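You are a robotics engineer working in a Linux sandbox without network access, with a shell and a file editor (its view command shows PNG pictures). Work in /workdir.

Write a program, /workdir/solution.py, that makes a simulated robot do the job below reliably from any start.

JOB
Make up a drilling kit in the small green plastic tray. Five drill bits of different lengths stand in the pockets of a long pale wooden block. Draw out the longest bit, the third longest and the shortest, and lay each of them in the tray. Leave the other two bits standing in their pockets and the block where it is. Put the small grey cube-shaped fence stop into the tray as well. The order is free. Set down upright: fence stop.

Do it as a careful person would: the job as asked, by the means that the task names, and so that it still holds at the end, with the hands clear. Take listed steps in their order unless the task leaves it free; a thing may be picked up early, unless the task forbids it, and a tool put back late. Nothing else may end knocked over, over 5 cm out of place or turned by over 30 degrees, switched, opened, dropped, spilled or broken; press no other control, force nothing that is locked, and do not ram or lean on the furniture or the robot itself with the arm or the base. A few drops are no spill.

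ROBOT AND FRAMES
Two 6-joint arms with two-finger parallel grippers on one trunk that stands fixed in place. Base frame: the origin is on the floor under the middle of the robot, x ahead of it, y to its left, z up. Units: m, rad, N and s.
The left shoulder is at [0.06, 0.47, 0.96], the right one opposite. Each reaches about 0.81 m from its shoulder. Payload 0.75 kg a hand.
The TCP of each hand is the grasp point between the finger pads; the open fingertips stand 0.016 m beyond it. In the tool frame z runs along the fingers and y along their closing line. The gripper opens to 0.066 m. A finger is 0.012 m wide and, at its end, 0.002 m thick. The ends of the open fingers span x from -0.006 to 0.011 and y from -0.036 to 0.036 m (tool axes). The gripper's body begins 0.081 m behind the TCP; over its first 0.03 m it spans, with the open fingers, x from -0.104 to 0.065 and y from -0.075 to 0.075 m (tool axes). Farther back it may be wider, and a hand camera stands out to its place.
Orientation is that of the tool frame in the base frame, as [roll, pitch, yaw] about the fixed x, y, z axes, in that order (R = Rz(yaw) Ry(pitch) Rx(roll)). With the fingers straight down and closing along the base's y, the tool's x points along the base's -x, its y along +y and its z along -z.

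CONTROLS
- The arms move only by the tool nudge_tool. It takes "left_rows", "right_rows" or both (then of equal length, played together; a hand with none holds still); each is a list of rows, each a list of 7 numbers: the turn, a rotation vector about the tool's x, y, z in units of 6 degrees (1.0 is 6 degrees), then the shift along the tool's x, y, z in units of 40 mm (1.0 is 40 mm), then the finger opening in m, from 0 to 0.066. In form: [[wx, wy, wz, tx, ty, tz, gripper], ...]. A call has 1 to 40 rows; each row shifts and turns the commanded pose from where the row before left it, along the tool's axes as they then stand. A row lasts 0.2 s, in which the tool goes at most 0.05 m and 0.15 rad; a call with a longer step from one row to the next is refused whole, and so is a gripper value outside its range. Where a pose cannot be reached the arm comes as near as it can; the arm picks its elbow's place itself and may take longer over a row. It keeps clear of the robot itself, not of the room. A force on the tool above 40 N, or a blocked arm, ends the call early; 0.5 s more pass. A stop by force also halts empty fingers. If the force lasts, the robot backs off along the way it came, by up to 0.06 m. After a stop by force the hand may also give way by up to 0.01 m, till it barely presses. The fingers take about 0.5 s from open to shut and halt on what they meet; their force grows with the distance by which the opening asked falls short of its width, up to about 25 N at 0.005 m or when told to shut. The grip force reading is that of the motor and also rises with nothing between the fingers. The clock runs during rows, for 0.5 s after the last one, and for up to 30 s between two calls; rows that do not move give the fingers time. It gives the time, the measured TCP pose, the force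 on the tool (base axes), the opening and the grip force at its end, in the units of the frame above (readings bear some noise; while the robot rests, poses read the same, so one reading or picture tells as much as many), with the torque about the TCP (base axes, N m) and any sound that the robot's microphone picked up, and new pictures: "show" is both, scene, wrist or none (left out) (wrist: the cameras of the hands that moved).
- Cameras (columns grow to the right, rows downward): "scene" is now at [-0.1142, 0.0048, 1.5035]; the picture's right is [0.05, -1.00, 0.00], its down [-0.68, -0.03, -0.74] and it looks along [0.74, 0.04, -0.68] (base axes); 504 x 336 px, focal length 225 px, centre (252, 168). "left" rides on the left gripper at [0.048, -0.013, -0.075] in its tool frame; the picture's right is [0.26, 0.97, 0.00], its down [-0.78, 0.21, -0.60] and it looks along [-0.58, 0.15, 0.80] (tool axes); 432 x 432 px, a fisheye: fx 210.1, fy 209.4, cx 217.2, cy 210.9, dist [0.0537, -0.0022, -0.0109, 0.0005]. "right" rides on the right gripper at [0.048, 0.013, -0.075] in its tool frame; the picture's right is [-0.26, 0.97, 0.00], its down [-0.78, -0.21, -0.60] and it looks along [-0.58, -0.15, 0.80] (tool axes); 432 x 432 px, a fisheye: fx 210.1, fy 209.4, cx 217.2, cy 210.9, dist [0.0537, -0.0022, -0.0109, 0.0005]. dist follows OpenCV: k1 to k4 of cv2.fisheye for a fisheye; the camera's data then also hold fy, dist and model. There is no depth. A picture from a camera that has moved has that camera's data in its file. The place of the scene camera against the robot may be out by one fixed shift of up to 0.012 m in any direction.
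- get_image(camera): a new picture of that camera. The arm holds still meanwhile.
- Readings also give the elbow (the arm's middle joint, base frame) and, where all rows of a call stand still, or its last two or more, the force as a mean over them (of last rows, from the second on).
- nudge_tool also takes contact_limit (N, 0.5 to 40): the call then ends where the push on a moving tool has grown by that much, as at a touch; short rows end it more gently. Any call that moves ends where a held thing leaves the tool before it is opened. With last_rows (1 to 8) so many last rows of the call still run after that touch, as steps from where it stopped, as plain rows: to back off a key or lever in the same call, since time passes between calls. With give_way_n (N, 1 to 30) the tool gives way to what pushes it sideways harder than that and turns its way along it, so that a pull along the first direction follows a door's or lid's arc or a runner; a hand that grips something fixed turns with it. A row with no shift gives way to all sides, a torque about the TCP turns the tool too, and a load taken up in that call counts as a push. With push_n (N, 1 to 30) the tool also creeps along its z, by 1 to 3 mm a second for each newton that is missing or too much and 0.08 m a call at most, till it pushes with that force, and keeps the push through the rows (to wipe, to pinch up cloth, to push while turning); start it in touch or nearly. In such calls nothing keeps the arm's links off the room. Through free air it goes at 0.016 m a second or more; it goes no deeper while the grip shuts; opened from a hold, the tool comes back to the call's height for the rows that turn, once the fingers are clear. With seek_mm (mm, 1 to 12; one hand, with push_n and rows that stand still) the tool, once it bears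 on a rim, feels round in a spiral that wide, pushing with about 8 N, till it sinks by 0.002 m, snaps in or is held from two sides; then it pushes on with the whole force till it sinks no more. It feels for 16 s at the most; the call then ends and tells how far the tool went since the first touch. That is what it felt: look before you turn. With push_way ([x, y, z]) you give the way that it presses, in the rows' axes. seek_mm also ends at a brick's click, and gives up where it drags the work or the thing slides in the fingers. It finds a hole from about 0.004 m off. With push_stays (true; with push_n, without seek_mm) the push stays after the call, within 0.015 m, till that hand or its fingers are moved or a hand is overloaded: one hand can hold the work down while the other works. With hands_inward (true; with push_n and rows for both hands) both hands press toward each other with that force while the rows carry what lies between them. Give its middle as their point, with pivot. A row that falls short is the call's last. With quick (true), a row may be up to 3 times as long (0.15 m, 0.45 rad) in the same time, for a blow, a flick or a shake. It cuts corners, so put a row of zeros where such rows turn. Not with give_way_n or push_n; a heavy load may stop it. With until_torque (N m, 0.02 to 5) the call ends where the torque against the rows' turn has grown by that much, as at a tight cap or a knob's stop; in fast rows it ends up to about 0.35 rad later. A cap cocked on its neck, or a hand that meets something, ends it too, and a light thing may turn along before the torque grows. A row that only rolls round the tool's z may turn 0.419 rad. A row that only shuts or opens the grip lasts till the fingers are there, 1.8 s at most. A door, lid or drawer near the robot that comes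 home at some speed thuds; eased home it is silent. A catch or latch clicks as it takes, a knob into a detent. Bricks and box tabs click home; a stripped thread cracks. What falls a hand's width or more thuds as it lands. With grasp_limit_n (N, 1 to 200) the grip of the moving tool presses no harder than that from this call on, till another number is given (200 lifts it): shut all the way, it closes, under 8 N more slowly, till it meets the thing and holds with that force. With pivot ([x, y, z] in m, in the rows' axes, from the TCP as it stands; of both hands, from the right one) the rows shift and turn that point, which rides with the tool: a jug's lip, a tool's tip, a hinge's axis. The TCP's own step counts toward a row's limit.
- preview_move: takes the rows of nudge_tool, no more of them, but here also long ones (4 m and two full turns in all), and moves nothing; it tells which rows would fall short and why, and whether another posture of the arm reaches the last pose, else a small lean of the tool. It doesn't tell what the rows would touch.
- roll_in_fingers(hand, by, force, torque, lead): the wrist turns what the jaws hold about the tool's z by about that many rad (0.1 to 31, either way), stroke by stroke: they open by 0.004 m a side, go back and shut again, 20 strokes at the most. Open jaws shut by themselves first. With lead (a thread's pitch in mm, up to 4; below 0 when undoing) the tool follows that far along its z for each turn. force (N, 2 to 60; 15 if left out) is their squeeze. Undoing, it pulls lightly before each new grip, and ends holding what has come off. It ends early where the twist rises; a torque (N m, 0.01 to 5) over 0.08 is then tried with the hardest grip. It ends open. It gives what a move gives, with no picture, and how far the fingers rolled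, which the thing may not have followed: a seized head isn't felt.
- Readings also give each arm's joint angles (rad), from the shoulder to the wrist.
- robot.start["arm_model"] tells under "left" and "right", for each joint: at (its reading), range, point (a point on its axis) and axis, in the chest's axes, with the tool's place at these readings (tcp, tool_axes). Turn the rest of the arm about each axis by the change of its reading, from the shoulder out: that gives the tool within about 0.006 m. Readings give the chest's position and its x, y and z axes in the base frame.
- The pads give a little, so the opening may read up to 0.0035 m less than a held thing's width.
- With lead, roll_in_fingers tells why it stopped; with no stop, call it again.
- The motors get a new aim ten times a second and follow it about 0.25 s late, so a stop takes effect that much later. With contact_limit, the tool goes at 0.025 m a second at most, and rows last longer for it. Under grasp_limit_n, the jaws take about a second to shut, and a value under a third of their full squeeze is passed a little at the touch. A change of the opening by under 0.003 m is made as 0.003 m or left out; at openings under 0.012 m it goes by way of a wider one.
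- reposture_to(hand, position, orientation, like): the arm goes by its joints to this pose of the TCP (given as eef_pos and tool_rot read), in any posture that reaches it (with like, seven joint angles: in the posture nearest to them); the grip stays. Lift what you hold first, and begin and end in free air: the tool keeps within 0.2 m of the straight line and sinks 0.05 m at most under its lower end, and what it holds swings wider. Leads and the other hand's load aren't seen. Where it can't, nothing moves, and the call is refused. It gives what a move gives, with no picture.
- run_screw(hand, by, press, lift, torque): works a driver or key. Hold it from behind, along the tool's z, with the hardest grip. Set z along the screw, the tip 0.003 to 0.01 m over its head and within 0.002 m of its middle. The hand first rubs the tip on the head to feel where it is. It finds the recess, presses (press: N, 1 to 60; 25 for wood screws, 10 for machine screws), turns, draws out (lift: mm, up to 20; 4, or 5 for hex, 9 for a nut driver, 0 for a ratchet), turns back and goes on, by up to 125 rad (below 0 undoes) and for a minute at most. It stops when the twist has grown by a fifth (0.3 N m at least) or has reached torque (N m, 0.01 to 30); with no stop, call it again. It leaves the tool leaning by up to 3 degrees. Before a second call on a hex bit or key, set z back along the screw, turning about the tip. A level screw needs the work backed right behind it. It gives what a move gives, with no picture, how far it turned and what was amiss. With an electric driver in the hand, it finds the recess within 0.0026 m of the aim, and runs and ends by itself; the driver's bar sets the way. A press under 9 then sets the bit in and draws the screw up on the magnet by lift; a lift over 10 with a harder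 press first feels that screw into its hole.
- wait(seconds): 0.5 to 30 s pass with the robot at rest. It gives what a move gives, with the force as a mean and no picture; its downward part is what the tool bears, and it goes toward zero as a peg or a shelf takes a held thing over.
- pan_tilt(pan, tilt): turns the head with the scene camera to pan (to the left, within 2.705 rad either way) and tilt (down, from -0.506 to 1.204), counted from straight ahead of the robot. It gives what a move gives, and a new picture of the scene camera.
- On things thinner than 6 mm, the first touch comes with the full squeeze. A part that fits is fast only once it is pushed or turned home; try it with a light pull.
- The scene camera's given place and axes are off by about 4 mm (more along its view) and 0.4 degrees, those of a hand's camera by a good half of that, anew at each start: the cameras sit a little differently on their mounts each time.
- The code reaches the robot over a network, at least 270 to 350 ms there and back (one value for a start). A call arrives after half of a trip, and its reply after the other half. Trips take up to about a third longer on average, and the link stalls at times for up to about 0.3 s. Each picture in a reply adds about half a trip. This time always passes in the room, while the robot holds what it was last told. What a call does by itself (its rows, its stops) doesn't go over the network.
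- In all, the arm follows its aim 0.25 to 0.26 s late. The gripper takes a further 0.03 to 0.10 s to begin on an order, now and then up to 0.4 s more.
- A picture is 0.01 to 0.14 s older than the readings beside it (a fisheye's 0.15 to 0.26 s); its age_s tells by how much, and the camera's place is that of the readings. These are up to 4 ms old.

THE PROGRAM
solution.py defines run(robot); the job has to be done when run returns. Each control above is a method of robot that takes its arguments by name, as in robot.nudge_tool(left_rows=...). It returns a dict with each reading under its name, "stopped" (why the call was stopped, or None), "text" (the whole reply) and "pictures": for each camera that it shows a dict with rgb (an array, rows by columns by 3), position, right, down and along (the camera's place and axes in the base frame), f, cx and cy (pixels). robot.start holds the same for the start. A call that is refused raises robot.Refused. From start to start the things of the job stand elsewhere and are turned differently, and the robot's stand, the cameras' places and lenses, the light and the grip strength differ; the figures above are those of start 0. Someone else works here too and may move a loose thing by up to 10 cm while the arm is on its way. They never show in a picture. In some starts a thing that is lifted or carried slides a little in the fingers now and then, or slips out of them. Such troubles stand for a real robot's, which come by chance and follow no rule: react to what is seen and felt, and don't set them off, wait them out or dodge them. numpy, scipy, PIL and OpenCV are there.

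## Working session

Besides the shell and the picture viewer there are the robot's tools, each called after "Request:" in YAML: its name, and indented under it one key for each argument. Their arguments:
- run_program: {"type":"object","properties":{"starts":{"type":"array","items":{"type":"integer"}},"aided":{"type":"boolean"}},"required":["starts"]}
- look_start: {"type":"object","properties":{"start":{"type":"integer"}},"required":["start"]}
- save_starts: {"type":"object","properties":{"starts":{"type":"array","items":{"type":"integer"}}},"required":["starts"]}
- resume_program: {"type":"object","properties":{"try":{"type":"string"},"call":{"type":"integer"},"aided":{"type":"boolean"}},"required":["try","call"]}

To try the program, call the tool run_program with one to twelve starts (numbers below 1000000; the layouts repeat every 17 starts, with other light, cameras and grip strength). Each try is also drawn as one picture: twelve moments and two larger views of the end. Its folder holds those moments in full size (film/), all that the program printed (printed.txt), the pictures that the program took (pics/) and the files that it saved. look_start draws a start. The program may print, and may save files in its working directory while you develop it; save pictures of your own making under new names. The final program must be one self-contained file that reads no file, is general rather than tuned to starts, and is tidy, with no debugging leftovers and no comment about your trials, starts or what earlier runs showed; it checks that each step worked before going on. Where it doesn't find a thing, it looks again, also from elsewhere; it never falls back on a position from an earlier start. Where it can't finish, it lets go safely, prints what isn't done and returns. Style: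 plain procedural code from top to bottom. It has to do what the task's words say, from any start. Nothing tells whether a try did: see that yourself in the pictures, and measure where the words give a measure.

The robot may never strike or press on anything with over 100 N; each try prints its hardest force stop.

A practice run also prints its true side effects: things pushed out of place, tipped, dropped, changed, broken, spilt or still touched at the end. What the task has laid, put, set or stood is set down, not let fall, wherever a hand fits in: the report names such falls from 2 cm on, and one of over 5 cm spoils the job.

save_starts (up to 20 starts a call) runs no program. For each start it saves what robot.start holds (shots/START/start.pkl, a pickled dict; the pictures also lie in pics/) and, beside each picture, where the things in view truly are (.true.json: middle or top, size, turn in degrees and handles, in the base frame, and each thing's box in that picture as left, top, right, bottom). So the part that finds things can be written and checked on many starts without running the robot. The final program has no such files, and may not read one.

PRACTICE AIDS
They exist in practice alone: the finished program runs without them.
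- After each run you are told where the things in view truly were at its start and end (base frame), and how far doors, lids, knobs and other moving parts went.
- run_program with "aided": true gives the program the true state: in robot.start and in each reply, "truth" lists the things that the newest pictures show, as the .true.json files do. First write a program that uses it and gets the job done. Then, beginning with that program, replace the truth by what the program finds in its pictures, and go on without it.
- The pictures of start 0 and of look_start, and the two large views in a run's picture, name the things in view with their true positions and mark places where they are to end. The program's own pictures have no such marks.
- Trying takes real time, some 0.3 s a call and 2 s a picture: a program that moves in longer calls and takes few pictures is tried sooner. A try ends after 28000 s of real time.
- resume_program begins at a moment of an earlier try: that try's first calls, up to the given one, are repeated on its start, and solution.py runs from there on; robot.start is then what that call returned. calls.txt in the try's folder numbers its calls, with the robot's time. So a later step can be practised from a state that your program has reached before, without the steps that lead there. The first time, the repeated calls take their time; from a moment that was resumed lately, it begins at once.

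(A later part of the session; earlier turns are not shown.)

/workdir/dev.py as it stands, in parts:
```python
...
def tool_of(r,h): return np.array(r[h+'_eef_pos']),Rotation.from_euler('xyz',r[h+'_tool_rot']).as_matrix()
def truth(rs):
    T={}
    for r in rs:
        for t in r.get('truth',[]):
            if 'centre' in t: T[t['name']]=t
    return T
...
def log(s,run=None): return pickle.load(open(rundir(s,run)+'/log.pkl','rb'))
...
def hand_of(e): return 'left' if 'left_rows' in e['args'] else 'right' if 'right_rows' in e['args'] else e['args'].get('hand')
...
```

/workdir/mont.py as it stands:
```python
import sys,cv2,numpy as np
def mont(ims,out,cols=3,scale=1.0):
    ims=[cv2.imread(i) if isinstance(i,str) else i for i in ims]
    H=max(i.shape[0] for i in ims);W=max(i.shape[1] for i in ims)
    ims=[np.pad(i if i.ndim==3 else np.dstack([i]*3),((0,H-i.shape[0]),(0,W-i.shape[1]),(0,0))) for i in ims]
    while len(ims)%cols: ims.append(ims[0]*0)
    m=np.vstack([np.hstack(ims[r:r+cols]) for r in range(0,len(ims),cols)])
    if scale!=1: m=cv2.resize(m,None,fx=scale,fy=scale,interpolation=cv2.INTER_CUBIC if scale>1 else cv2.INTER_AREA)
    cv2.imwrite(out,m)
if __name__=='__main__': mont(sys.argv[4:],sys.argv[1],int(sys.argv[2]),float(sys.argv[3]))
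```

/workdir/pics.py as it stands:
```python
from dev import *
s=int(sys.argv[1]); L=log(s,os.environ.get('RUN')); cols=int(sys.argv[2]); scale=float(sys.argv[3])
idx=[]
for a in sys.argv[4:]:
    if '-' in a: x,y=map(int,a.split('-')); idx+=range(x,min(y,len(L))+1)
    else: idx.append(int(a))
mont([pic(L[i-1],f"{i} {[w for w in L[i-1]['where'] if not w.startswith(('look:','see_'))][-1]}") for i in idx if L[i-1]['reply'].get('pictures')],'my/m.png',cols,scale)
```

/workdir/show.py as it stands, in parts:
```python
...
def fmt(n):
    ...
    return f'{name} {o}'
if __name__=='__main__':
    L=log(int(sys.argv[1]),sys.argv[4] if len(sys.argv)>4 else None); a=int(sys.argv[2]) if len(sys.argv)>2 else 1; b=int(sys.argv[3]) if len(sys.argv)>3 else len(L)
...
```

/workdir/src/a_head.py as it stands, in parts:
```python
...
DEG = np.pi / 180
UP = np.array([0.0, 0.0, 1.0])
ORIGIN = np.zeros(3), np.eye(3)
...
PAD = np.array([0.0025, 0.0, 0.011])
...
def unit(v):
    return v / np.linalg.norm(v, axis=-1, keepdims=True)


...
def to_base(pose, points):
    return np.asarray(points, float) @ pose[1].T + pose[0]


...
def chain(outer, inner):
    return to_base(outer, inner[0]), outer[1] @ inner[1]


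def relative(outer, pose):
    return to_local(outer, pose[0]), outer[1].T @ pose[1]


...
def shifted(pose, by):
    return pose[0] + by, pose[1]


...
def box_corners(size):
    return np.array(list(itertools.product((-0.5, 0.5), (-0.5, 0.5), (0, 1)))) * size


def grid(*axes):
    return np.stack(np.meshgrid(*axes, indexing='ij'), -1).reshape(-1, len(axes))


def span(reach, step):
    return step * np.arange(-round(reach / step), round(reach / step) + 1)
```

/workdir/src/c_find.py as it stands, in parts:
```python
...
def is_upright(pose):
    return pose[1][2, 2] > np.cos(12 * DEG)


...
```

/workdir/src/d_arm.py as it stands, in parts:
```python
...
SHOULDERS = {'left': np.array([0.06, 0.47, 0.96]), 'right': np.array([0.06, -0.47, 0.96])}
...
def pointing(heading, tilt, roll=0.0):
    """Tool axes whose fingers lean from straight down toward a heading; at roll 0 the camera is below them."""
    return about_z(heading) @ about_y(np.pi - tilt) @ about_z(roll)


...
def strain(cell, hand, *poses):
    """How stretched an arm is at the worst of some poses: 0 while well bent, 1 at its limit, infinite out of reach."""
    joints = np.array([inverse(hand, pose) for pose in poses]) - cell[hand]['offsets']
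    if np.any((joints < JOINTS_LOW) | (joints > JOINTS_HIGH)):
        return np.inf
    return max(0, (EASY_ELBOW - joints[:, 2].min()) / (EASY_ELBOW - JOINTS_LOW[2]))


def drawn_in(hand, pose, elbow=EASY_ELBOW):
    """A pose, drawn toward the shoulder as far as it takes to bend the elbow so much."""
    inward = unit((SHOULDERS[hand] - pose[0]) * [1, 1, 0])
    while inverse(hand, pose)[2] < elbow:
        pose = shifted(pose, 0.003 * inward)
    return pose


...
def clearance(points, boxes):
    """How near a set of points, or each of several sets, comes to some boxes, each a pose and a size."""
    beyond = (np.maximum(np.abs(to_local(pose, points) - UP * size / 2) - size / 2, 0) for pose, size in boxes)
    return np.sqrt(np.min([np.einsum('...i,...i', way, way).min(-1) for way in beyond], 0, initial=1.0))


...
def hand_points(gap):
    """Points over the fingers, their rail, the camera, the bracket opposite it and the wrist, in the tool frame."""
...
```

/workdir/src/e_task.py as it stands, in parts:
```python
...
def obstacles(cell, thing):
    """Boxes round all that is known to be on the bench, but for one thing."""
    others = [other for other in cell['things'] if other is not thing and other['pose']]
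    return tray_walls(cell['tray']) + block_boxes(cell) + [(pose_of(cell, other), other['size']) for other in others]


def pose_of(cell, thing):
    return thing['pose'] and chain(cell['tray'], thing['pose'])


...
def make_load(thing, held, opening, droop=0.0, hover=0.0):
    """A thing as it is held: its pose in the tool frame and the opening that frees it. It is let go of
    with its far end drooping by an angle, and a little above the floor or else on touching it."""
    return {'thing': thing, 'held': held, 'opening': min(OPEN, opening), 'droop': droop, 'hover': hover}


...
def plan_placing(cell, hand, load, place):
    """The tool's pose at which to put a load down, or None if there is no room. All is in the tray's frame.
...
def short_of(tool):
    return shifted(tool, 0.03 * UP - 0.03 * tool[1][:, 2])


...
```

```bash
cd /workdir && cat > tr.py <<'EOF'
from show import *
# log with the truth of one thing: tr.py START RUN NAME [from to]
L=log(int(sys.argv[1]),sys.argv[2]); nm=sys.argv[3]; a=int(sys.argv[4]) if len(sys.argv)>4 else 1; b=int(sys.argv[5]) if len(sys.argv)>5 else len(L); prev=None
for i,e in enumerate(L,1):
    T=truth([e['reply']]); t=[v for k,v in T.items() if k.startswith(nm)]; ts=t and f"{t[0]['centre']} t{t[0].get('tilt')} y{t[0]['yaw']}"
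    show=ts if ts and ts!=prev else ''; prev=ts or prev
    if not a<=i<=b: continue
    h=hand_of(e); r=e['reply']; w=[x.split(':')[0] for x in e['where'] if not x.startswith(('run','persist'))]
    notes=[n for n in e['notes'] if n[0] not in ('refine','plan_placing','standing_bit','level_by','travel')]
    tool=''
    if h and (show or notes):
        p,R=tool_of(r,h); tool=f"tool{p*1000} z{R[:,2].round(2).tolist()}"
    if show or notes or r['stopped']: print(i,'>'.join(w[-3:]),(f"g{r[h+'_finger_gap']*1000:.1f}" if h else ''),'STOP' if r['stopped'] else '',tool,'|',show,'|',' '.join(fmt(n) for n in notes))
EOF
python3 tr.py 120 017 fence | cut -c1-330; echo; python3 tr.py 122 018 fence | cut -c1-330
```

```text
1 park_both>park>swing_to g51.0  tool[ 252.5 -551.1 1116.8] z[0.16, 0.01, -0.99] | [0.458, -0.164, 0.892] t91 y138.0 | 
7 find_tray>look_at>look g65.9  tool[ 354.4 -188.6 1000.5] z[0.42, 0.39, -0.82] |  | fit_tray[ 430.9 -101.8  862.2]-41,[-1.1  0.4]
12 find_stop>look_at>look g65.9  tool[ 420.  -228.9  999.1] z[0.48, 0.32, -0.82] |  | fit_stop[ 476.8 -171.8  895. ]56,[-43.8  36.9] fit_tray[ 433.2 -101.5  862.9]-42,[-0.7  0.3] right_way_up[ 476.8 -171.8  895. ]56,[-43.8  36.9] plan_grip
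18 take>pick_up>look g65.9  tool[ 437.  -137.4  960.5] z[0.34, -0.25, -0.91] |  | refit_stop[ 472.1 -171.6  895. ]59,[-43.6  37.1]
22 take>pick_up>look g65.9  tool[ 433.3 -138.2  963.5] z[0.34, -0.25, -0.91] |  | refit_stop[ 471.2 -171.   895.5]66,[-43.7  37. ]
25 pick_up>grasp>set_gap g40.9  tool[ 442.8 -146.4  903.6] z[0.33, -0.24, -0.91] | [0.46, -0.162, 0.892] t91 y130.0 | 
26 rise>move_to>travel g40.9  tool[ 443.2 -146.5  954.9] z[0.33, -0.25, -0.91] | [0.46, -0.162, 0.943] t91 y106.0 | 
27 put_in_tray>carry_over>travel g0.0 STOP tool[ 453.5 -149.1  960.7] z[0.4, -0.28, -0.87] | [0.451, -0.131, 0.891] t91 y138.0 | 
32 find_stop>look_at>look g65.9  tool[ 396.  -205.1 1001. ] z[0.46, 0.36, -0.81] |  | fit_stop[ 467.8 -140.3  894.6]-144,[-39.6  41.4] fit_tray[ 429.7 -102.1  863.1]-42,[-0.6  0.1] right_way_up[ 467.8 -140.3  894.6]36,[-39.6  41.4] plan_grip
40 take>pick_up>look g65.9  tool[422.2 -90.8 953.1] z[0.51, -0.49, -0.71] |  | refit_stop[ 463.8 -140.4  886.5]72,[-40.8  40.2]
42 take>pick_up>look g65.9  tool[417.4 -93.2 944.6] z[0.51, -0.47, -0.72] |  | refit_stop[ 464.4 -141.4  886.2]90,[-40.5  40.5]
45 pick_up>grasp>set_gap g40.9  tool[ 433.9 -107.9  893.2] z[0.51, -0.47, -0.72] | [0.455, -0.129, 0.891] t91 y137.0 | 
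46 rise>move_to>travel g40.9  tool[ 432.9 -109.5  939.2] z[0.5, -0.48, -0.72] | [0.453, -0.131, 0.937] t91 y77.0 | 
47 rise>move_to>travel g0.0 STOP tool[ 434.  -108.3  952.3] z[0.5, -0.48, -0.72] | [0.477, -0.121, 0.888] t1 y-21.0 | 
52 find_stop>look_at>look g65.9  tool[ 382.3 -171.4  999.8] z[0.43, 0.39, -0.81] |  | fit_stop[ 480.9 -114.7  866.5]-22,[0. 0.]
57 find_stop>look_at>look g65.9  tool[ 422.6 -167.1 1000.4] z[0.44, 0.37, -0.82] |  | fit_stop[ 479.1 -114.7  866.9]-22,[0. 0.] fit_tray[ 427.7 -102.8  860.9]-42,[-0.3  0.3] plan_grip
63 take>pick_up>look g65.9  tool[ 476.7 -125.3  961.1] z[0.14, 0.32, -0.94] |  | refit_stop[ 477.3 -114.5  868.1]-22,[0. 0.]
66 pick_up>grasp>set_gap g49.3  tool[ 477.3 -116.3  904.3] z[0.13, 0.32, -0.94] | [0.476, -0.121, 0.887] t1 y-21.0 | 
67 rise>move_to>travel g49.3  tool[ 477.7 -116.4  954.5] z[0.12, 0.3, -0.94] | [0.477, -0.121, 0.937] t2 y-21.0 | 
68 rise>move_to>travel g49.3  tool[ 476.9 -116.1  960.6] z[0.13, 0.32, -0.94] | [0.476, -0.121, 0.943] t1 y-21.0 | 
69 put_in_tray>carry_over>travel g49.3  tool[ 456.7 -151.2  962.7] z[0.31, -0.17, -0.94] | [0.456, -0.153, 0.947] t2 y-122.0 | 
70 bring>put_in_tray>look g49.3  tool[ 456.7 -151.   962.7] z[0.31, -0.17, -0.94] |  | fit_tray[ 425.6 -103.7  859.9]-42,[-0.5 -0.2]
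71 set_down>move_to>travel g49.3  tool[ 454.6 -153.8  908.9] z[0.3, -0.18, -0.94] | [0.455, -0.155, 0.894] t3 y-122.0 | 
72 set_down>touch_down>travel g49.3  tool[ 455.  -153.3  902.9] z[0.31, -0.17, -0.93] | [0.454, -0.155, 0.888] t2 y-122.0 | 
73 put_in_tray>set_down>set_gap g59.2  tool[ 455.2 -153.1  903. ] z[0.31, -0.17, -0.93] | [0.455, -0.154, 0.888] t1 y-122.0 | 
79 find_stop>look_at>look g65.9  tool[ 392.5 -205.3 1000. ] z[0.46, 0.36, -0.81] |  | fit_stop[ 457.5 -151.6  869.2]57,[0. 0.] fit_tray[ 429.  -101.4  862.9]-41,[-0.1  0.2]

1 park_both>park>swing_to g50.0  tool[ 252.2 -550.5 1117.2] z[0.15, 0.0, -0.99] | [0.468, -0.101, 0.899] t40 y-41.0 | 
7 find_tray>look_at>look g66.0  tool[ 374.2 -121.3 1000. ] z[0.39, 0.43, -0.82] |  | fit_tray[430.7 -44.4 852.6]-40,[-0.   3.4]
12 find_stop>look_at>look g66.0  tool[ 443.1 -166.5  992.6] z[0.43, 0.33, -0.84] |  | fit_stop[ 487.7 -101.3  883.9]138,[-28.1  22.9]
17 find_stop>look_at>look g66.0  tool[ 413.3 -152.5  994.4] z[0.41, 0.36, -0.84] |  | fit_stop[ 487.7 -102.1  883.9]138,[-27.7  22.7] fit_tray[436.8 -35.1 864. ]-42,[-0.1  0.6] right_way_up[ 487.7 -102.1  883.9]138,[-27.7  22.7] plan_grip
25 take>pick_up>look g66.0  tool[448.5 -93.5 965.4] z[0.68, -0.15, -0.72] |  | refit_stop[ 483.7 -102.7  882.4]139,[-27.5  22.9]
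28 take>pick_up>look g66.0  tool[444.2 -93.4 964. ] z[0.67, -0.16, -0.73] |  | refit_stop[ 483.5 -102.7  881.4]139,[-27.4  23.2]
31 pick_up>grasp>set_gap g49.3  tool[464.9 -96.3 910.7] z[0.68, -0.16, -0.72] | [0.467, -0.1, 0.899] t38 y-40.0 | 
32 rise>move_to>travel g49.3  tool[464.8 -96.5 960.2] z[0.67, -0.16, -0.72] | [0.467, -0.1, 0.949] t38 y-40.0 | 
33 put_in_tray>carry_over>travel g49.3  tool[454.4 -92.5 952.9] z[0.3, 0.08, -0.95] | [0.45, -0.09, 0.939] t1 y-67.0 | 
34 bring>put_in_tray>look g49.3  tool[454.3 -92.6 953. ] z[0.3, 0.08, -0.95] |  | fit_tray[438.2 -35.2 860. ]-44,[-0.6  1.1]
35 set_down>move_to>travel g49.3  tool[455.3 -93.3 911.7] z[0.32, 0.08, -0.95] | [0.451, -0.09, 0.898] t0 y-68.0 | 
36 set_down>move_to>travel g49.3  tool[455.3 -93.3 908.9] z[0.32, 0.08, -0.95] | [0.451, -0.091, 0.895] t0 y-68.0 | 
37 set_down>touch_down>travel g49.3  tool[456.7 -92.9 901.8] z[0.32, 0.07, -0.94] | [0.453, -0.09, 0.888] t1 y-68.0 | 
44 find_stop>look_at>look g66.0  tool[ 397.8 -147.1  993.9] z[0.4, 0.37, -0.84] |  | fit_stop[463.4 -80.5 866.5]-69,[0. 0.] fit_tray[437.2 -31.7 864.7]-44,[ 1.  -0.4]
```

```bash
cd /workdir && RUN=017 python3 pics.py 120 3 1 12 18 22 32 40 42; python3 - <<'EOF'
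import sys; sys.path.insert(0,'/workdir')
from dev import *
L=log(120,'017')
for i in (24,25,26,27,44,45,46,47):
    e=L[i-1]; r=e['reply']; print(i,r['right_finger_gap'],r['right_finger_force'],r['right_ft_force'],r['stopped'], truth([r])['fence stop'])
for i in (12,32):
    for n in L[i-1]['notes']:
        if n[0]=='plan_grip': g,held=n[1]; print(to_base(g,PAD)*1000,g[1].round(2).tolist())
        if n[0]=='right_way_up': print(n[1][1].round(2).tolist())
EOF
```

```text
24 0.0659 0.0 [-2.6, -1.7, 3.2] None {'name': 'fence stop', 'centre': [0.458, -0.164, 0.892], 'size': [0.05, 0.042, 0.042], 'yaw': 138.0, 'tilt': 91, 'foot_top_z': [0.866, 0.917]}
25 0.0409 23.2 [-5.2, -3.7, 4.4] None {'name': 'fence stop', 'centre': [0.46, -0.162, 0.892], 'size': [0.05, 0.042, 0.042], 'yaw': 130.0, 'tilt': 91, 'foot_top_z': [0.866, 0.917]}
26 0.0409 22.8 [0.2, -0.8, -10.6] None {'name': 'fence stop', 'centre': [0.46, -0.162, 0.943], 'size': [0.05, 0.042, 0.042], 'yaw': 106.0, 'tilt': 91, 'foot_top_z': [0.917, 0.968]}
27 0.0 17.3 [-8.2, -11.2, -5.5] stopped in row 5 (right hand): the held thing left the tool; the commanded pose is now the measured one {'name': 'fence stop', 'centre': [0.451, -0.131, 0.891], 'size': [0.05, 0.042, 0.042], 'yaw': 138.0, 'tilt': 91, 'foot_top_z': [0.866, 0.917]}
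44 0.0659 0.0 [-7.7, -11.3, 2.7] None {'name': 'fence stop', 'centre': [0.451, -0.131, 0.891], 'size': [0.05, 0.042, 0.042], 'yaw': 138.0, 'tilt': 91, 'foot_top_z': [0.866, 0.917]}
45 0.0409 23.1 [-8.9, -13.1, 2.2] None {'name': 'fence stop', 'centre': [0.455, -0.129, 0.891], 'size': [0.05, 0.042, 0.042], 'yaw': 137.0, 'tilt': 91, 'foot_top_z': [0.866, 0.917]}
46 0.0409 22.7 [-1.0, -1.6, -9.4] None {'name': 'fence stop', 'centre': [0.453, -0.131, 0.937], 'size': [0.05, 0.042, 0.042], 'yaw': 77.0, 'tilt': 91, 'foot_top_z': [0.911, 0.962]}
47 0.0 17.2 [0.5, 0.3, 0.3] stopped in row 3 (right hand): the held thing left the tool; the commanded pose is now the measured one {'name': 'fence stop', 'centre': [0.477, -0.121, 0.888], 'size': [0.05, 0.042, 0.042], 'yaw': -21.0, 'tilt': 1, 'foot_top_z': [0.866, 0.909]}
[[0.01, -0.64, -0.77], [0.02, -0.76, 0.64], [-1.0, -0.02, 0.0]]
[ 0.  0. 32.] [[-0.42, 0.0, 0.91], [0.0, 1.0, 0.0], [-0.91, 0.0, -0.42]]
[[0.02, -0.72, -0.69], [0.01, -0.69, 0.72], [-1.0, -0.02, -0.0]]
[ 0.  0. 37.] [[-0.71, 0.0, 0.71], [0.0, 1.0, 0.0], [-0.71, 0.0, -0.71]]
```

View /workdir/my/m.png

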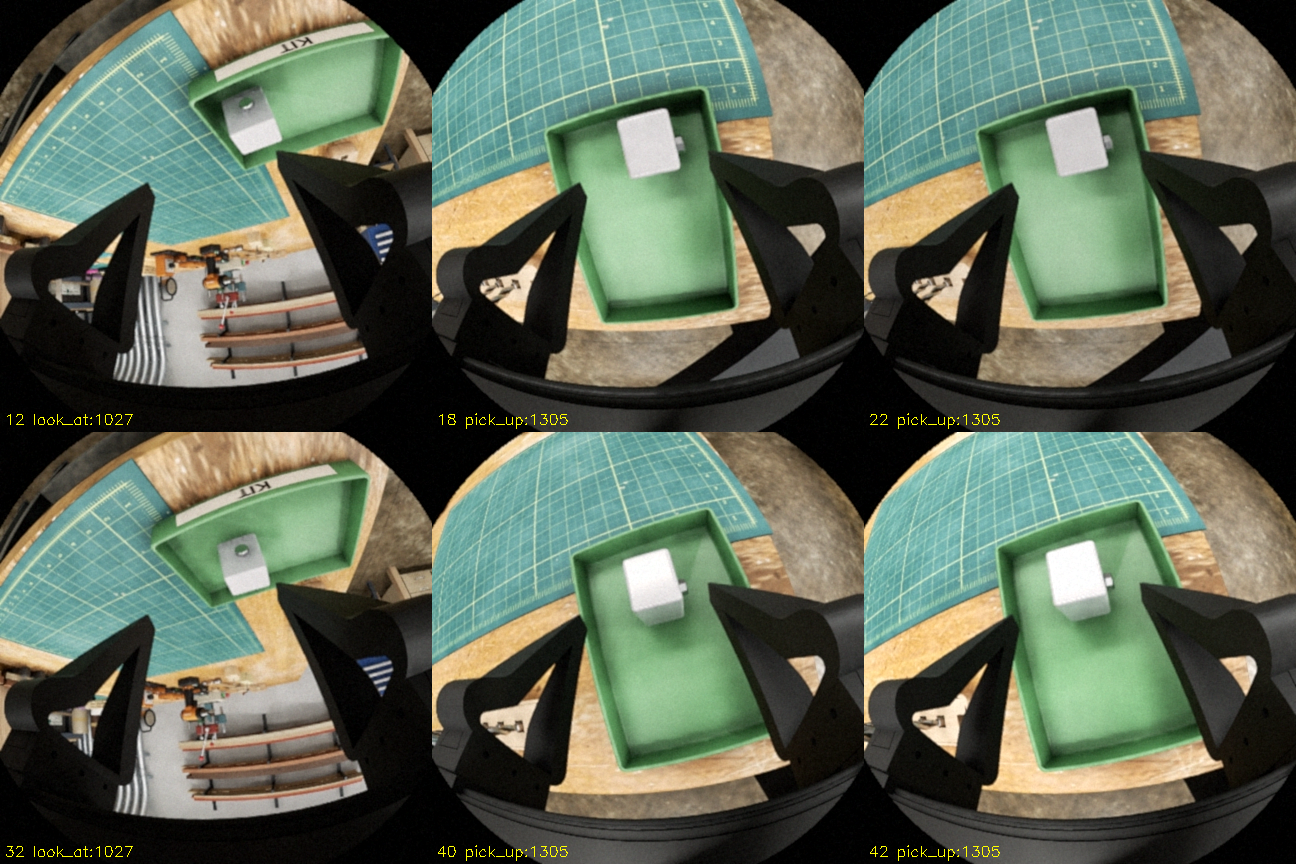

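```bash
cd /workdir && cat > t62.py <<'EOF'
from dev import *
# every grip on the stop: width, where the pad is on the stop, how it moved in the hand, whether it slipped out
for d in sorted(sum([glob.glob(f'runs/{r}_start*') for r in sys.argv[1:]],[])):
    L=pickle.load(open(d+'/log.pkl','rb')); hold=None
    for i,e in enumerate(L,1):
        h=hand_of(e)
        if not h: continue
        r=e['reply']; g=r[h+'_finger_gap']; t=truth([r]).get('fence stop'); rows=e['args'].get(h+'_rows')
        shut=rows is not None and rows[-1][-1]==0
        if hold is None and shut and g>0.025:
            plan=[n for k in L[:i] for n in k['notes'] if n[0] in('plan_grip','plan_stop_grip')]
            gp=plan[-1][1] if plan else None
            if gp is not None and np.shape(gp[0])!=(3,): gp=gp[0]
            hold=dict(h=h,i=i,g=g,tilts=[],gp=gp,z=np.arccos(-tool_of(r,h)[1][2,2])/DEG)
        if hold and hold['h']==h:
            if t: hold['tilts'].append(t.get('tilt'))
            if g<0.001 or (rows is not None and not shut):
                print(d[5:],hold['i'],f"g{hold['g']*1000:.0f} tilt {hold['z']:.0f}",'h',None if hold['gp'] is None else round(to_base(hold['gp'],PAD)[2],3),hold['tilts'],'SLIP '+e['where'][-3] if g<0.001 else ''); hold=None
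EOF
python3 t62.py 007 008 012 015 016
```

```text
007_start102 23 g41 tilt 49 h 0.022 [0, 1, 0] SLIP put_stop:988
007_start102 46 g41 tilt 39 h 0.021 [0, 2, 2, 2, 1, 1, 1, 1] 
007_start104 17 g49 tilt 26 h 0.021 [0, 0, 4, 4, 5, 5, 5, 5, 5, 1] 
007_start115 22 g49 tilt 41 h 0.021 [0, 1, 2, 2, 4, 3, 3, 1] 
007_start118 31 g49 tilt 15 h 0.02 [0, 2, 6, 6, 4, 3, 3, 1] 
008_start119 32 g41 tilt 48 h 0.022 [0, 0, 0, 2, 2, 1, 1, 1, 1, 0, 1] 
008_start120 23 g41 tilt 15 h 0.02 [0, 1, 0, 3, 3, 11, 35, 36, 42, 49, 91] 
008_start121 28 g49 tilt 26 h 0.021 [0, 1, 1, 0, 4, 4, 5, 4, 4, 1, 1, 1] 
008_start122 24 g40 tilt 14 h 0.02 [1, 1, 1, 2, 2, 16, 34, 36, 38, 39, 40] 
008_start123 39 g41 tilt 14 h 0.02 [0, 0, 1, 0, 1, 1, 1, 2, 1, 1, 1, 1] 
008_start125 25 g49 tilt 12 h 0.02 [0, 1, 0, 2, 2, 2, 2, 1, 1] 
008_start126 39 g49 tilt 51 h 0.022 [0, 2, 0, 5, 5, 5, 6, 1] 
008_start128 28 g49 tilt 14 h 0.02 [0, 1, 2, 2, 3, 3, 2, 2, 2, 1, 1] 
008_start129 29 g41 tilt 15 h 0.02 [0, 1, 0, 1, 1, 2, 9, 32, 33, 47, 48, 91] 
008_start130 28 g49 tilt 49 h 0.022 [0, 1, 0, 4, 4, 3, 3, 3, 1] 
012_start131 23 g49 tilt 41 h 0.021 [0, 1, 0, 2, 2, 1, 1, 2, 1] 
012_start132 30 g49 tilt 50 h 0.022 [0, 1, 1, 2, 2, 5, 6, 6, 6, 6, 6, 6, 1] 
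012_start133 23 g49 tilt 23 h 0.021 [0, 1, 0, 1, 1, 1, 1, 1, 1] 
012_start134 23 g49 tilt 24 h 0.021 [0, 2, 2, 2, 2, 3, 2, 2, 3, 3, 1] 
012_start136 30 g42 tilt 44 h 0.022 [0, 1, 0, 0, 0, 1, 1, 0, 1] 
012_start137 25 g41 tilt 25 h 0.021 [0, 1, 0, 1, 1, 3, 2, 2, 1, 1] 
012_start139 24 g41 tilt 24 h 0.021 [0, 1, 0, 2, 1, 2, 1, 1, 1, 1] 
012_start141 24 g49 tilt 24 h 0.021 [0, 1, 0, 2, 2, 2, 3, 1, 1] 
012_start144 30 g41 tilt 44 h 0.022 [0, 1, 1, 1, 1, 1, 0, 1] 
012_start146 23 g41 tilt 25 h 0.021 [0, 1, 0, 1, 1, 1, 1, 1, 1, 1] 
015_start102 36 g52 tilt 65 h 0.031 [0, 1, 1, 3, 3, 1, 1, 1] 
015_start135 25 g56 tilt 35 h 0.035 [0, 1, 1, 6, 6, 6, 4, 3, 12] 
015_start140 23 g40 tilt 24 h 0.024 [0, 1, 1, 2, 2, 3, 2, 6, 9, 9, 9, 3, 2, 2, 1, 1, 1, 1, 1, 1] 
015_start144 29 g49 tilt 45 h 0.025 [0, 1, 1, 1, 1, 1, 1, 1] 
015_start150 25 g49 tilt 22 h 0.024 [0, 0] SLIP rise:769
015_start150 36 g49 tilt 22 h 0.024 [0, 1, 0, 1, 1, 1, 1, 1] 
015_start151 26 g49 tilt 24 h 0.024 [0, 1, 0, 1, 1, 1, 1, 1] 
015_start152 26 g57 tilt 35 h 0.035 [0, 1, 1, 7, 7, 7, 3, 1, 1, 1, 7, 6, 6, 5, 6, 5, 4, 1] 
015_start153 23 g43 tilt 43 h 0.025 [0, 1, 0, 1, 1, 1, 1, 1, 1] 
015_start154 30 g41 tilt 25 h 0.024 [0, 1, 0, 0, 1, 1, 1] 
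015_start155 38 g49 tilt 51 h 0.025 [0, 0, 0, 9, 9, 8, 9, 1] 
015_start156 24 g41 tilt 24 h 0.024 [0, 1, 2, 2, 1, 1, 1, 1] 
015_start157 27 g41 tilt 24 h 0.024 [0, 1, 0, 2, 2, 1, 1, 1, 1, 1, 1] Traceback (most recent call last):
    result = a.shape
             ^^^^^^^
AttributeError: 'tuple' object has no attribute 'shape'

During handling of the above exception, another exception occurred:

Traceback (most recent call last):
  File "/workdir/t62.py", line 13, in <module>
    if gp is not None and np.shape(gp[0])!=(3,): gp=gp[0]
                          ~~~~~~~~^^^^^^^
ValueError: setting an array element with a sequence. The requested array has an inhomogeneous shape after 2 dimensions. The detected shape was (2, 3) + inhomogeneous part.
```

```bash
cd /workdir && sed -i 's/if gp is not None and np.shape(gp\[0\])!=(3,): gp=gp\[0\]/if gp is not None and isinstance(gp[0],tuple): gp=gp[0]/' t62.py && python3 t62.py 016; python3 tr.py 135 015 fence 1 45 | cut -c1-260; echo; python3 tr.py 152 015 fence 1 50 | cut -c1-260; RUN=015 python3 pics.py 135 3 1 14-45
```

```text
016_start119 29 g42 tilt 43 h 0.026 [0, 1, 0, 2, 1, 1, 1, 1] 
016_start132 31 g49 tilt 50 h 0.026 [0, 1, 0, 1, 1, 2, 2, 2, 1] 
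016_start144 30 g49 tilt 46 h 0.026 [0, 1, 1, 1, 1, 0, 1, 1] 
016_start150 31 g49 tilt 22 h 0.026 [0, 1, 0, 1, 1, 1, 2, 1] 
1 guesses>park>swing_to g66.0  tool[ 251.9  552.3 1117.3] z[0.16, -0.01, -0.99] | [0.635, -0.158, 0.884] t0 y-47.0 | 
7 rank_bits>find_block>look g66.0  tool[ 551.5  137.1 1072.9] z[0.52, -0.52, -0.68] |  | fit_block[608.7  87.1 859.4]-131,[1.9 1.9]
14 find_tray>look_at>look g66.0  tool[ 411.3 -174.8 1001.3] z[0.44, 0.37, -0.82] |  | fit_tray[495.9 -97.9 859.3]-46,[1.5 0. ]
19 find_stop>look_at>look g66.0  tool[ 562.5 -204.2  997.3] z[0.49, 0.26, -0.83] |  | fit_stop[ 641.6 -154.5  863.8]-46,[0. 0.] m0.92 fit_tray[500.1 -99.2 862.6]-45,[0.6 0.8] plan_stop_grip
22 put_stop>pick_stop>look g66.0  tool[ 621.2 -163.3  964.1] z[0.52, 0.23, -0.83] |  | fit_stop[ 641.  -156.6  861.7]-45,[0. 0.] m0.90
23 pick_stop>move_to>travel g66.0  tool[ 636.4 -158.7  912.9] z[0.51, 0.24, -0.82] | [0.636, -0.158, 0.884] t0 y-47.0 | 
25 pick_stop>grasp>set_gap g56.0  tool[ 636.9 -159.1  907.9] z[0.52, 0.24, -0.82] | [0.634, -0.154, 0.884] t0 y-49.0 | 
26 rise>move_to>travel g56.0  tool[ 631.7 -161.2  952.5] z[0.5, 0.23, -0.83] | [0.629, -0.157, 0.928] t1 y-49.0 | 
27 rise>move_to>travel g56.0  tool[ 629.9 -162.8  961.8] z[0.51, 0.23, -0.83] | [0.628, -0.159, 0.937] t1 y-49.0 | 
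28 put_stop>put_down>travel g56.0  tool[ 519.2 -158.3  977.3] z[-0.16, 0.55, -0.82] | [0.518, -0.159, 0.945] t6 y31.0 | 
29 put_stop>put_down>look g56.0  tool[ 519.4 -158.3  977.5] z[-0.16, 0.55, -0.82] |  | fit_tray[502.3 -91.7 869.1]-43,[-0.2  0.8]
30 put_down>move_to>travel g56.0  tool[ 523.8 -150.2  930.2] z[-0.18, 0.54, -0.82] | [0.522, -0.151, 0.898] t6 y33.0 | 
31 put_down>touch_down>travel g54.0  tool[ 523.3 -148.1  921.6] z[-0.18, 0.55, -0.81] | [0.521, -0.15, 0.889] t4 y30.0 | 
32 put_down>touch_down>travel g54.0  tool[ 523.4 -148.   921.3] z[-0.18, 0.55, -0.81] | [0.521, -0.15, 0.889] t3 y30.0 | 
33 put_down>release>set_gap g66.0  tool[ 523.7 -148.   920.5] z[-0.18, 0.55, -0.81] | [0.525, -0.149, 0.893] t12 y30.0 | 
34 rise>move_to>travel g66.0  tool[ 512.1 -156.5  987.1] z[-0.18, 0.53, -0.83] | [0.524, -0.148, 0.888] t1 y27.0 | 
39 find_stop>look_at>look g66.0  tool[ 455.8 -195.7 1008.5] z[0.47, 0.33, -0.82] |  | fit_stop[ 515.2 -149.   863.1]29,[0. 0.] m0.95 fit_tray[493.5 -97.6 852. ]-43,[1.  0.6]
45 find_tray>look_at>look g66.0  tool[432.8 -19.5 991.9] z[0.35, -0.46, -0.82] |  | fit_tray[500.2 -99.2 859.4]-44,[0.3 0.6]

1 guesses>park>swing_to g66.1  tool[ 252.2  550.7 1117. ] z[0.15, -0.01, -0.99] | [0.635, -0.158, 0.884] t0 y-47.0 | 
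7 rank_bits>find_block>look g66.1  tool[ 566.6  152.4 1072.4] z[0.52, -0.52, -0.68] |  | fit_block[608.3  86.3 859.1]-131,[1.8 1.7]
14 find_tray>look_at>look g66.1  tool[ 429.3 -158.  1000.5] z[0.44, 0.37, -0.82] |  | fit_tray[494.3 -96.9 860.7]-46,[ 1.4 -0.3]
19 find_stop>look_at>look g66.1  tool[ 586.  -191.4  996.4] z[0.5, 0.27, -0.83] |  | fit_stop[ 641.1 -156.4  863.5]-46,[0. 0.] m0.85 fit_tray[ 500.2 -100.7  860.9]-44,[1.  1.8] plan_stop_grip
23 put_stop>pick_stop>look g66.1  tool[ 621.4 -164.   964.7] z[0.52, 0.23, -0.82] |  | fit_stop[ 641.5 -158.   861.4]-45,[0. 0.] m0.79
24 pick_stop>move_to>travel g66.1  tool[ 634.8 -160.3  907. ] z[0.51, 0.24, -0.83] | [0.636, -0.157, 0.884] t0 y-47.0 | 
26 pick_stop>grasp>set_gap g56.6  tool[ 638.2 -159.5  908.3] z[0.52, 0.24, -0.82] | [0.635, -0.155, 0.884] t0 y-47.0 | 
27 rise>move_to>travel g56.6  tool[ 632.3 -162.1  954. ] z[0.51, 0.23, -0.83] | [0.629, -0.159, 0.93] t1 y-48.0 | 
28 rise>move_to>travel g56.6  tool[ 631.7 -162.5  964.2] z[0.52, 0.24, -0.82] | [0.629, -0.159, 0.94] t1 y-48.0 | 
29 put_stop>put_down>travel g56.6  tool[ 520.7 -157.1  974.7] z[-0.17, 0.53, -0.83] | [0.52, -0.159, 0.942] t7 y33.0 | 
30 put_stop>put_down>look g56.6  tool[ 520.8 -157.2  975. ] z[-0.17, 0.53, -0.83] |  | fit_tray None
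31 rise>move_to>travel g56.6  tool[ 485.4 -183.3 1060.2] z[-0.17, 0.53, -0.83] | [0.486, -0.186, 1.028] t7 y32.0 | 
32 look_at>go_over>swing_to g56.6  tool[ 426.5 -163.3 1042.3] z[0.4, 0.35, -0.85] | [0.425, -0.164, 1.017] t3 y-33.0 | 
33 look_at>go_over>travel g56.6  tool[ 423.4 -163.2 1001.8] z[0.43, 0.36, -0.83] | [0.422, -0.162, 0.977] t1 y-32.0 | 
34 find_tray>look_at>look g56.6  tool[ 423.1 -163.1 1000.7] z[0.43, 0.36, -0.83] | [0.421, -0.162, 0.976] t1 y-32.0 | fit_tray[497.3 -95.6 860.7]-44,[0.6 0.2]
35 rise>move_to>travel g56.6  tool[ 421.9 -163.5 1058.6] z[0.43, 0.36, -0.83] | [0.421, -0.163, 1.033] t1 y-33.0 | 
36 put_down>go_over>swing_to g56.6  tool[ 483.9 -176.3 1054.2] z[-0.2, 0.54, -0.82] | [0.484, -0.179, 1.021] t7 y33.0 | 
37 put_down>go_over>travel g56.6  tool[ 517.3 -154.1  970.1] z[-0.19, 0.56, -0.81] | [0.516, -0.156, 0.937] t6 y33.0 | 
38 put_stop>put_down>look g56.6  tool[ 517.8 -153.9  970.2] z[-0.18, 0.56, -0.81] | [0.517, -0.156, 0.937] t6 y33.0 | fit_tray[503.8 -92.7 868.8]-43,[-0.8  0.2]
39 put_down>move_to>travel g56.6  tool[ 523.  -150.2  933.6] z[-0.16, 0.55, -0.82] | [0.522, -0.152, 0.901] t5 y34.0 | 
40 put_down>move_to>travel g56.6  tool[ 521.1 -150.6  930.1] z[-0.18, 0.55, -0.82] | [0.52, -0.152, 0.897] t6 y35.0 | 
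41 put_down>touch_down>travel g56.6  tool[ 522.9 -152.6  923.1] z[-0.17, 0.56, -0.81] | [0.521, -0.154, 0.89] t5 y34.0 | 
42 put_down>touch_down>travel g56.3  tool[ 524.1 -150.8  922.6] z[-0.17, 0.56, -0.81] | [0.522, -0.152, 0.89] t4 y34.0 | 
43 put_down>release>set_gap g66.1  tool[ 523.5 -150.7  918.7] z[-0.17, 0.56, -0.81] | [0.522, -0.152, 0.888] t1 y34.0 | 
49 find_stop>look_at>look g66.1  tool[ 454.8 -195.8 1009.6] z[0.47, 0.33, -0.82] |  | fit_stop[ 515.6 -151.6  862.6]37,[0. 0.] m0.95 fit_tray[494.5 -97.6 854. ]-43,[1.2 0.5]
```

View /workdir/my/m.png

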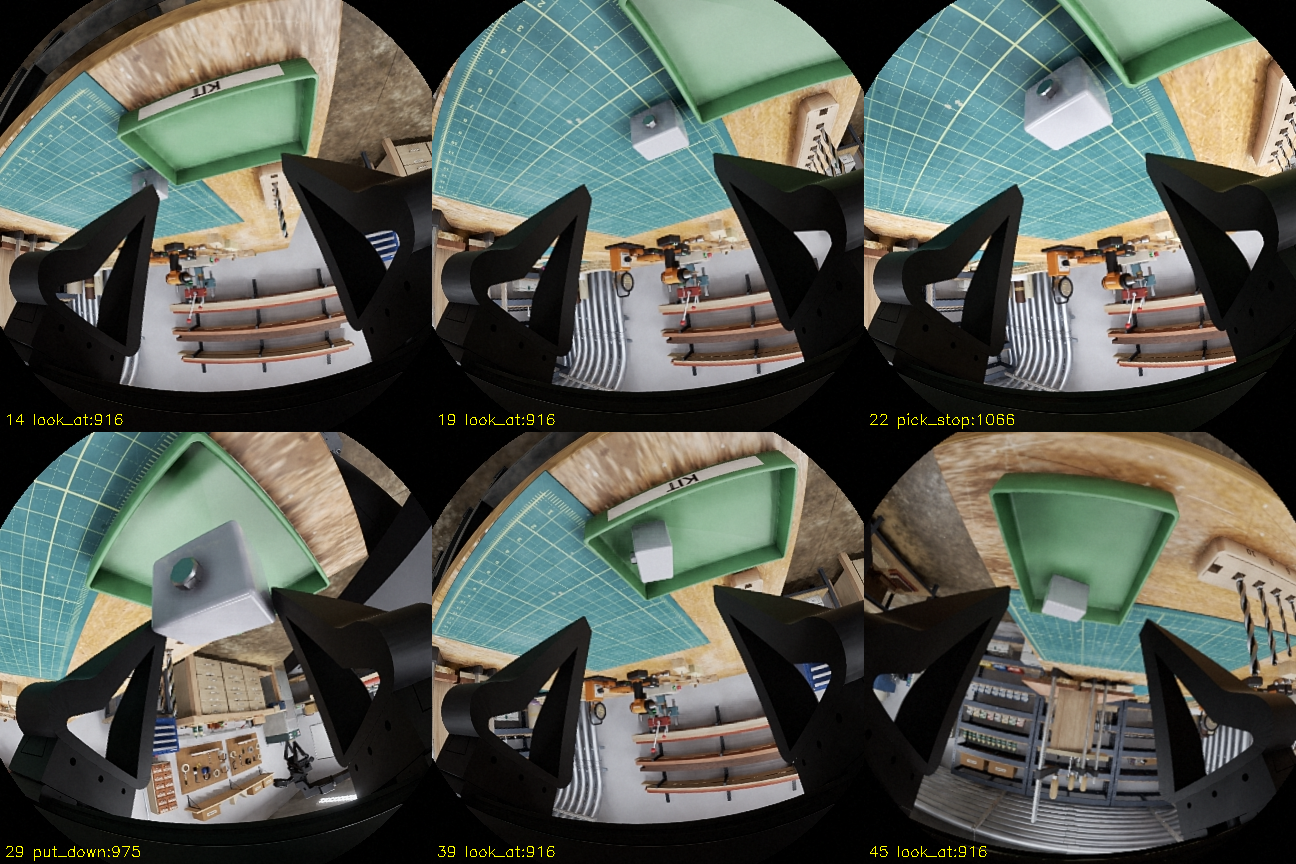

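```bash
cd /workdir && cat > t63.py <<'EOF'
from dev import *
import copy
def options(cell,hand,thing,sides=np.arange(4)*np.pi/2,heights=(.026,.032,.037),verbose=False):
    pose, shape, others = pose_of(cell, thing), hand_points(thing['opening']), obstacles(cell, thing)
    floor, outward = to_base(pose, box_corners(thing['core']))[:, 2].min(), unit(pose[0] - SHOULDERS[hand])
    skews = span(40 if is_upright(pose) else 0, 10) * DEG
    out=[]
    for side, skew, tilt, height in grid(sides, skews, span(65, 5) * DEG, heights):
        square, axes = pointing(side, tilt), pointing(side + skew, tilt)
        grip = height * UP - axes @ PAD, axes
        tool = chain(pose, grip)
        if thing['core'] @ np.abs(axes[:, 1]) > thing['opening'] - 0.007: continue
        effort = strain(cell, hand, tool, short_of(tool), shifted(tool, 0.02 * UP))
        lee=to_base(grip, shape)[:, 2].min(), to_base(tool, shape)[:, 2].min() - floor
        if effort==np.inf or min(lee)<0: continue
        way_in = [tool, short_of(tool), drawn_in(hand, shifted(short_of(tool), 0.05 * UP))]
        room = clearance(np.vstack([to_base(stage, shape) for stage in way_in]), others)
        held=relative((height * UP - square @ PAD, square), ORIGIN)
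        out.append((round(side/DEG),round(skew/DEG),round(tilt/DEG),height,round(effort,2),round(lee[0]*1000),round(lee[1]*1000),round(room*1000,1),held))
    return out
if __name__=='__main__':
    L=log(120,'017')
    for i in (12,32):
        c=copy.deepcopy(L[i]['cell']); th=c['things'][0]
        for hand in ('right','left'):
          for o in options(c,hand,th,heights=(.026,)):
            print(i,hand,o[:-1],(plan_placing(c,hand,make_load(th,o[-1],.06),th['place']) is not None) if o[7]>0 else '')
EOF
python3 t63.py
```

```text
12 right (0, 0, 40, np.float64(0.026), 0, 18, 3, np.float64(0.0)) 
12 right (0, 0, 45, np.float64(0.026), 0, 18, 15, np.float64(0.0)) 
12 right (0, 0, 50, np.float64(0.026), 0, 18, 18, np.float64(0.7)) True
12 right (0, 0, 55, np.float64(0.026), 0, 18, 18, np.float64(1.6)) True
12 right (0, 0, 60, np.float64(0.026), 0, 13, 18, np.float64(2.5)) True
12 right (0, 0, 65, np.float64(0.026), 0, 4, 18, np.float64(3.4)) True
12 right (180, 0, -50, np.float64(0.026), 0, 4, 16, np.float64(0.3)) True
12 right (180, 0, -45, np.float64(0.026), 0, 16, 16, np.float64(0.0)) 
12 right (180, 0, -40, np.float64(0.026), 0, 19, 16, np.float64(0.0)) 
12 right (180, 0, -35, np.float64(0.026), 0, 19, 17, np.float64(0.0)) 
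12 right (180, 0, -30, np.float64(0.026), 0, 19, 12, np.float64(0.0)) 
12 right (180, 0, -25, np.float64(0.026), 0, 19, 3, np.float64(0.0)) 
12 left (0, 0, 40, np.float64(0.026), np.float64(0.94), 18, 3, np.float64(0.0)) 
12 left (180, 0, -35, np.float64(0.026), np.float64(0.6), 19, 17, np.float64(0.0)) 
12 left (180, 0, -30, np.float64(0.026), np.float64(0.27), 19, 12, np.float64(0.0)) 
12 left (180, 0, -25, np.float64(0.026), np.float64(0.04), 19, 3, np.float64(0.0)) 
32 right (0, 0, 40, np.float64(0.026), 0, 18, 2, np.float64(0.0)) 
32 right (0, 0, 45, np.float64(0.026), 0, 18, 14, np.float64(3.6)) True
32 right (0, 0, 50, np.float64(0.026), 0, 18, 18, np.float64(10.8)) True
32 right (0, 0, 55, np.float64(0.026), 0, 18, 18, np.float64(19.2)) True
32 right (0, 0, 60, np.float64(0.026), 0, 13, 18, np.float64(21.8)) True
32 right (0, 0, 65, np.float64(0.026), 0, 4, 18, np.float64(22.9)) True
32 right (180, 0, -50, np.float64(0.026), 0, 4, 16, np.float64(20.5)) True
32 right (180, 0, -45, np.float64(0.026), 0, 16, 16, np.float64(19.2)) True
32 right (180, 0, -40, np.float64(0.026), 0, 19, 17, np.float64(17.1)) True
32 right (180, 0, -35, np.float64(0.026), 0, 19, 17, np.float64(8.0)) True
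32 right (180, 0, -30, np.float64(0.026), 0, 19, 12, np.float64(3.0)) True
32 right (180, 0, -25, np.float64(0.026), 0, 19, 3, np.float64(0.0)) 
32 left (0, 0, 40, np.float64(0.026), 0, 18, 2, np.float64(0.0)) 
32 left (0, 0, 45, np.float64(0.026), np.float64(0.16), 18, 14, np.float64(3.6)) True
32 left (0, 0, 50, np.float64(0.026), np.float64(0.58), 18, 18, np.float64(10.8)) True
32 left (180, 0, -50, np.float64(0.026), np.float64(0.72), 4, 16, np.float64(20.5)) True
32 left (180, 0, -45, np.float64(0.026), np.float64(0.26), 16, 16, np.float64(19.2)) True
32 left (180, 0, -40, np.float64(0.026), 0, 19, 17, np.float64(17.1)) True
32 left (180, 0, -35, np.float64(0.026), 0, 19, 17, np.float64(8.0)) True
32 left (180, 0, -30, np.float64(0.026), 0, 19, 12, np.float64(3.0)) False
32 left (180, 0, -25, np.float64(0.026), 0, 19, 3, np.float64(0.0)) 
```

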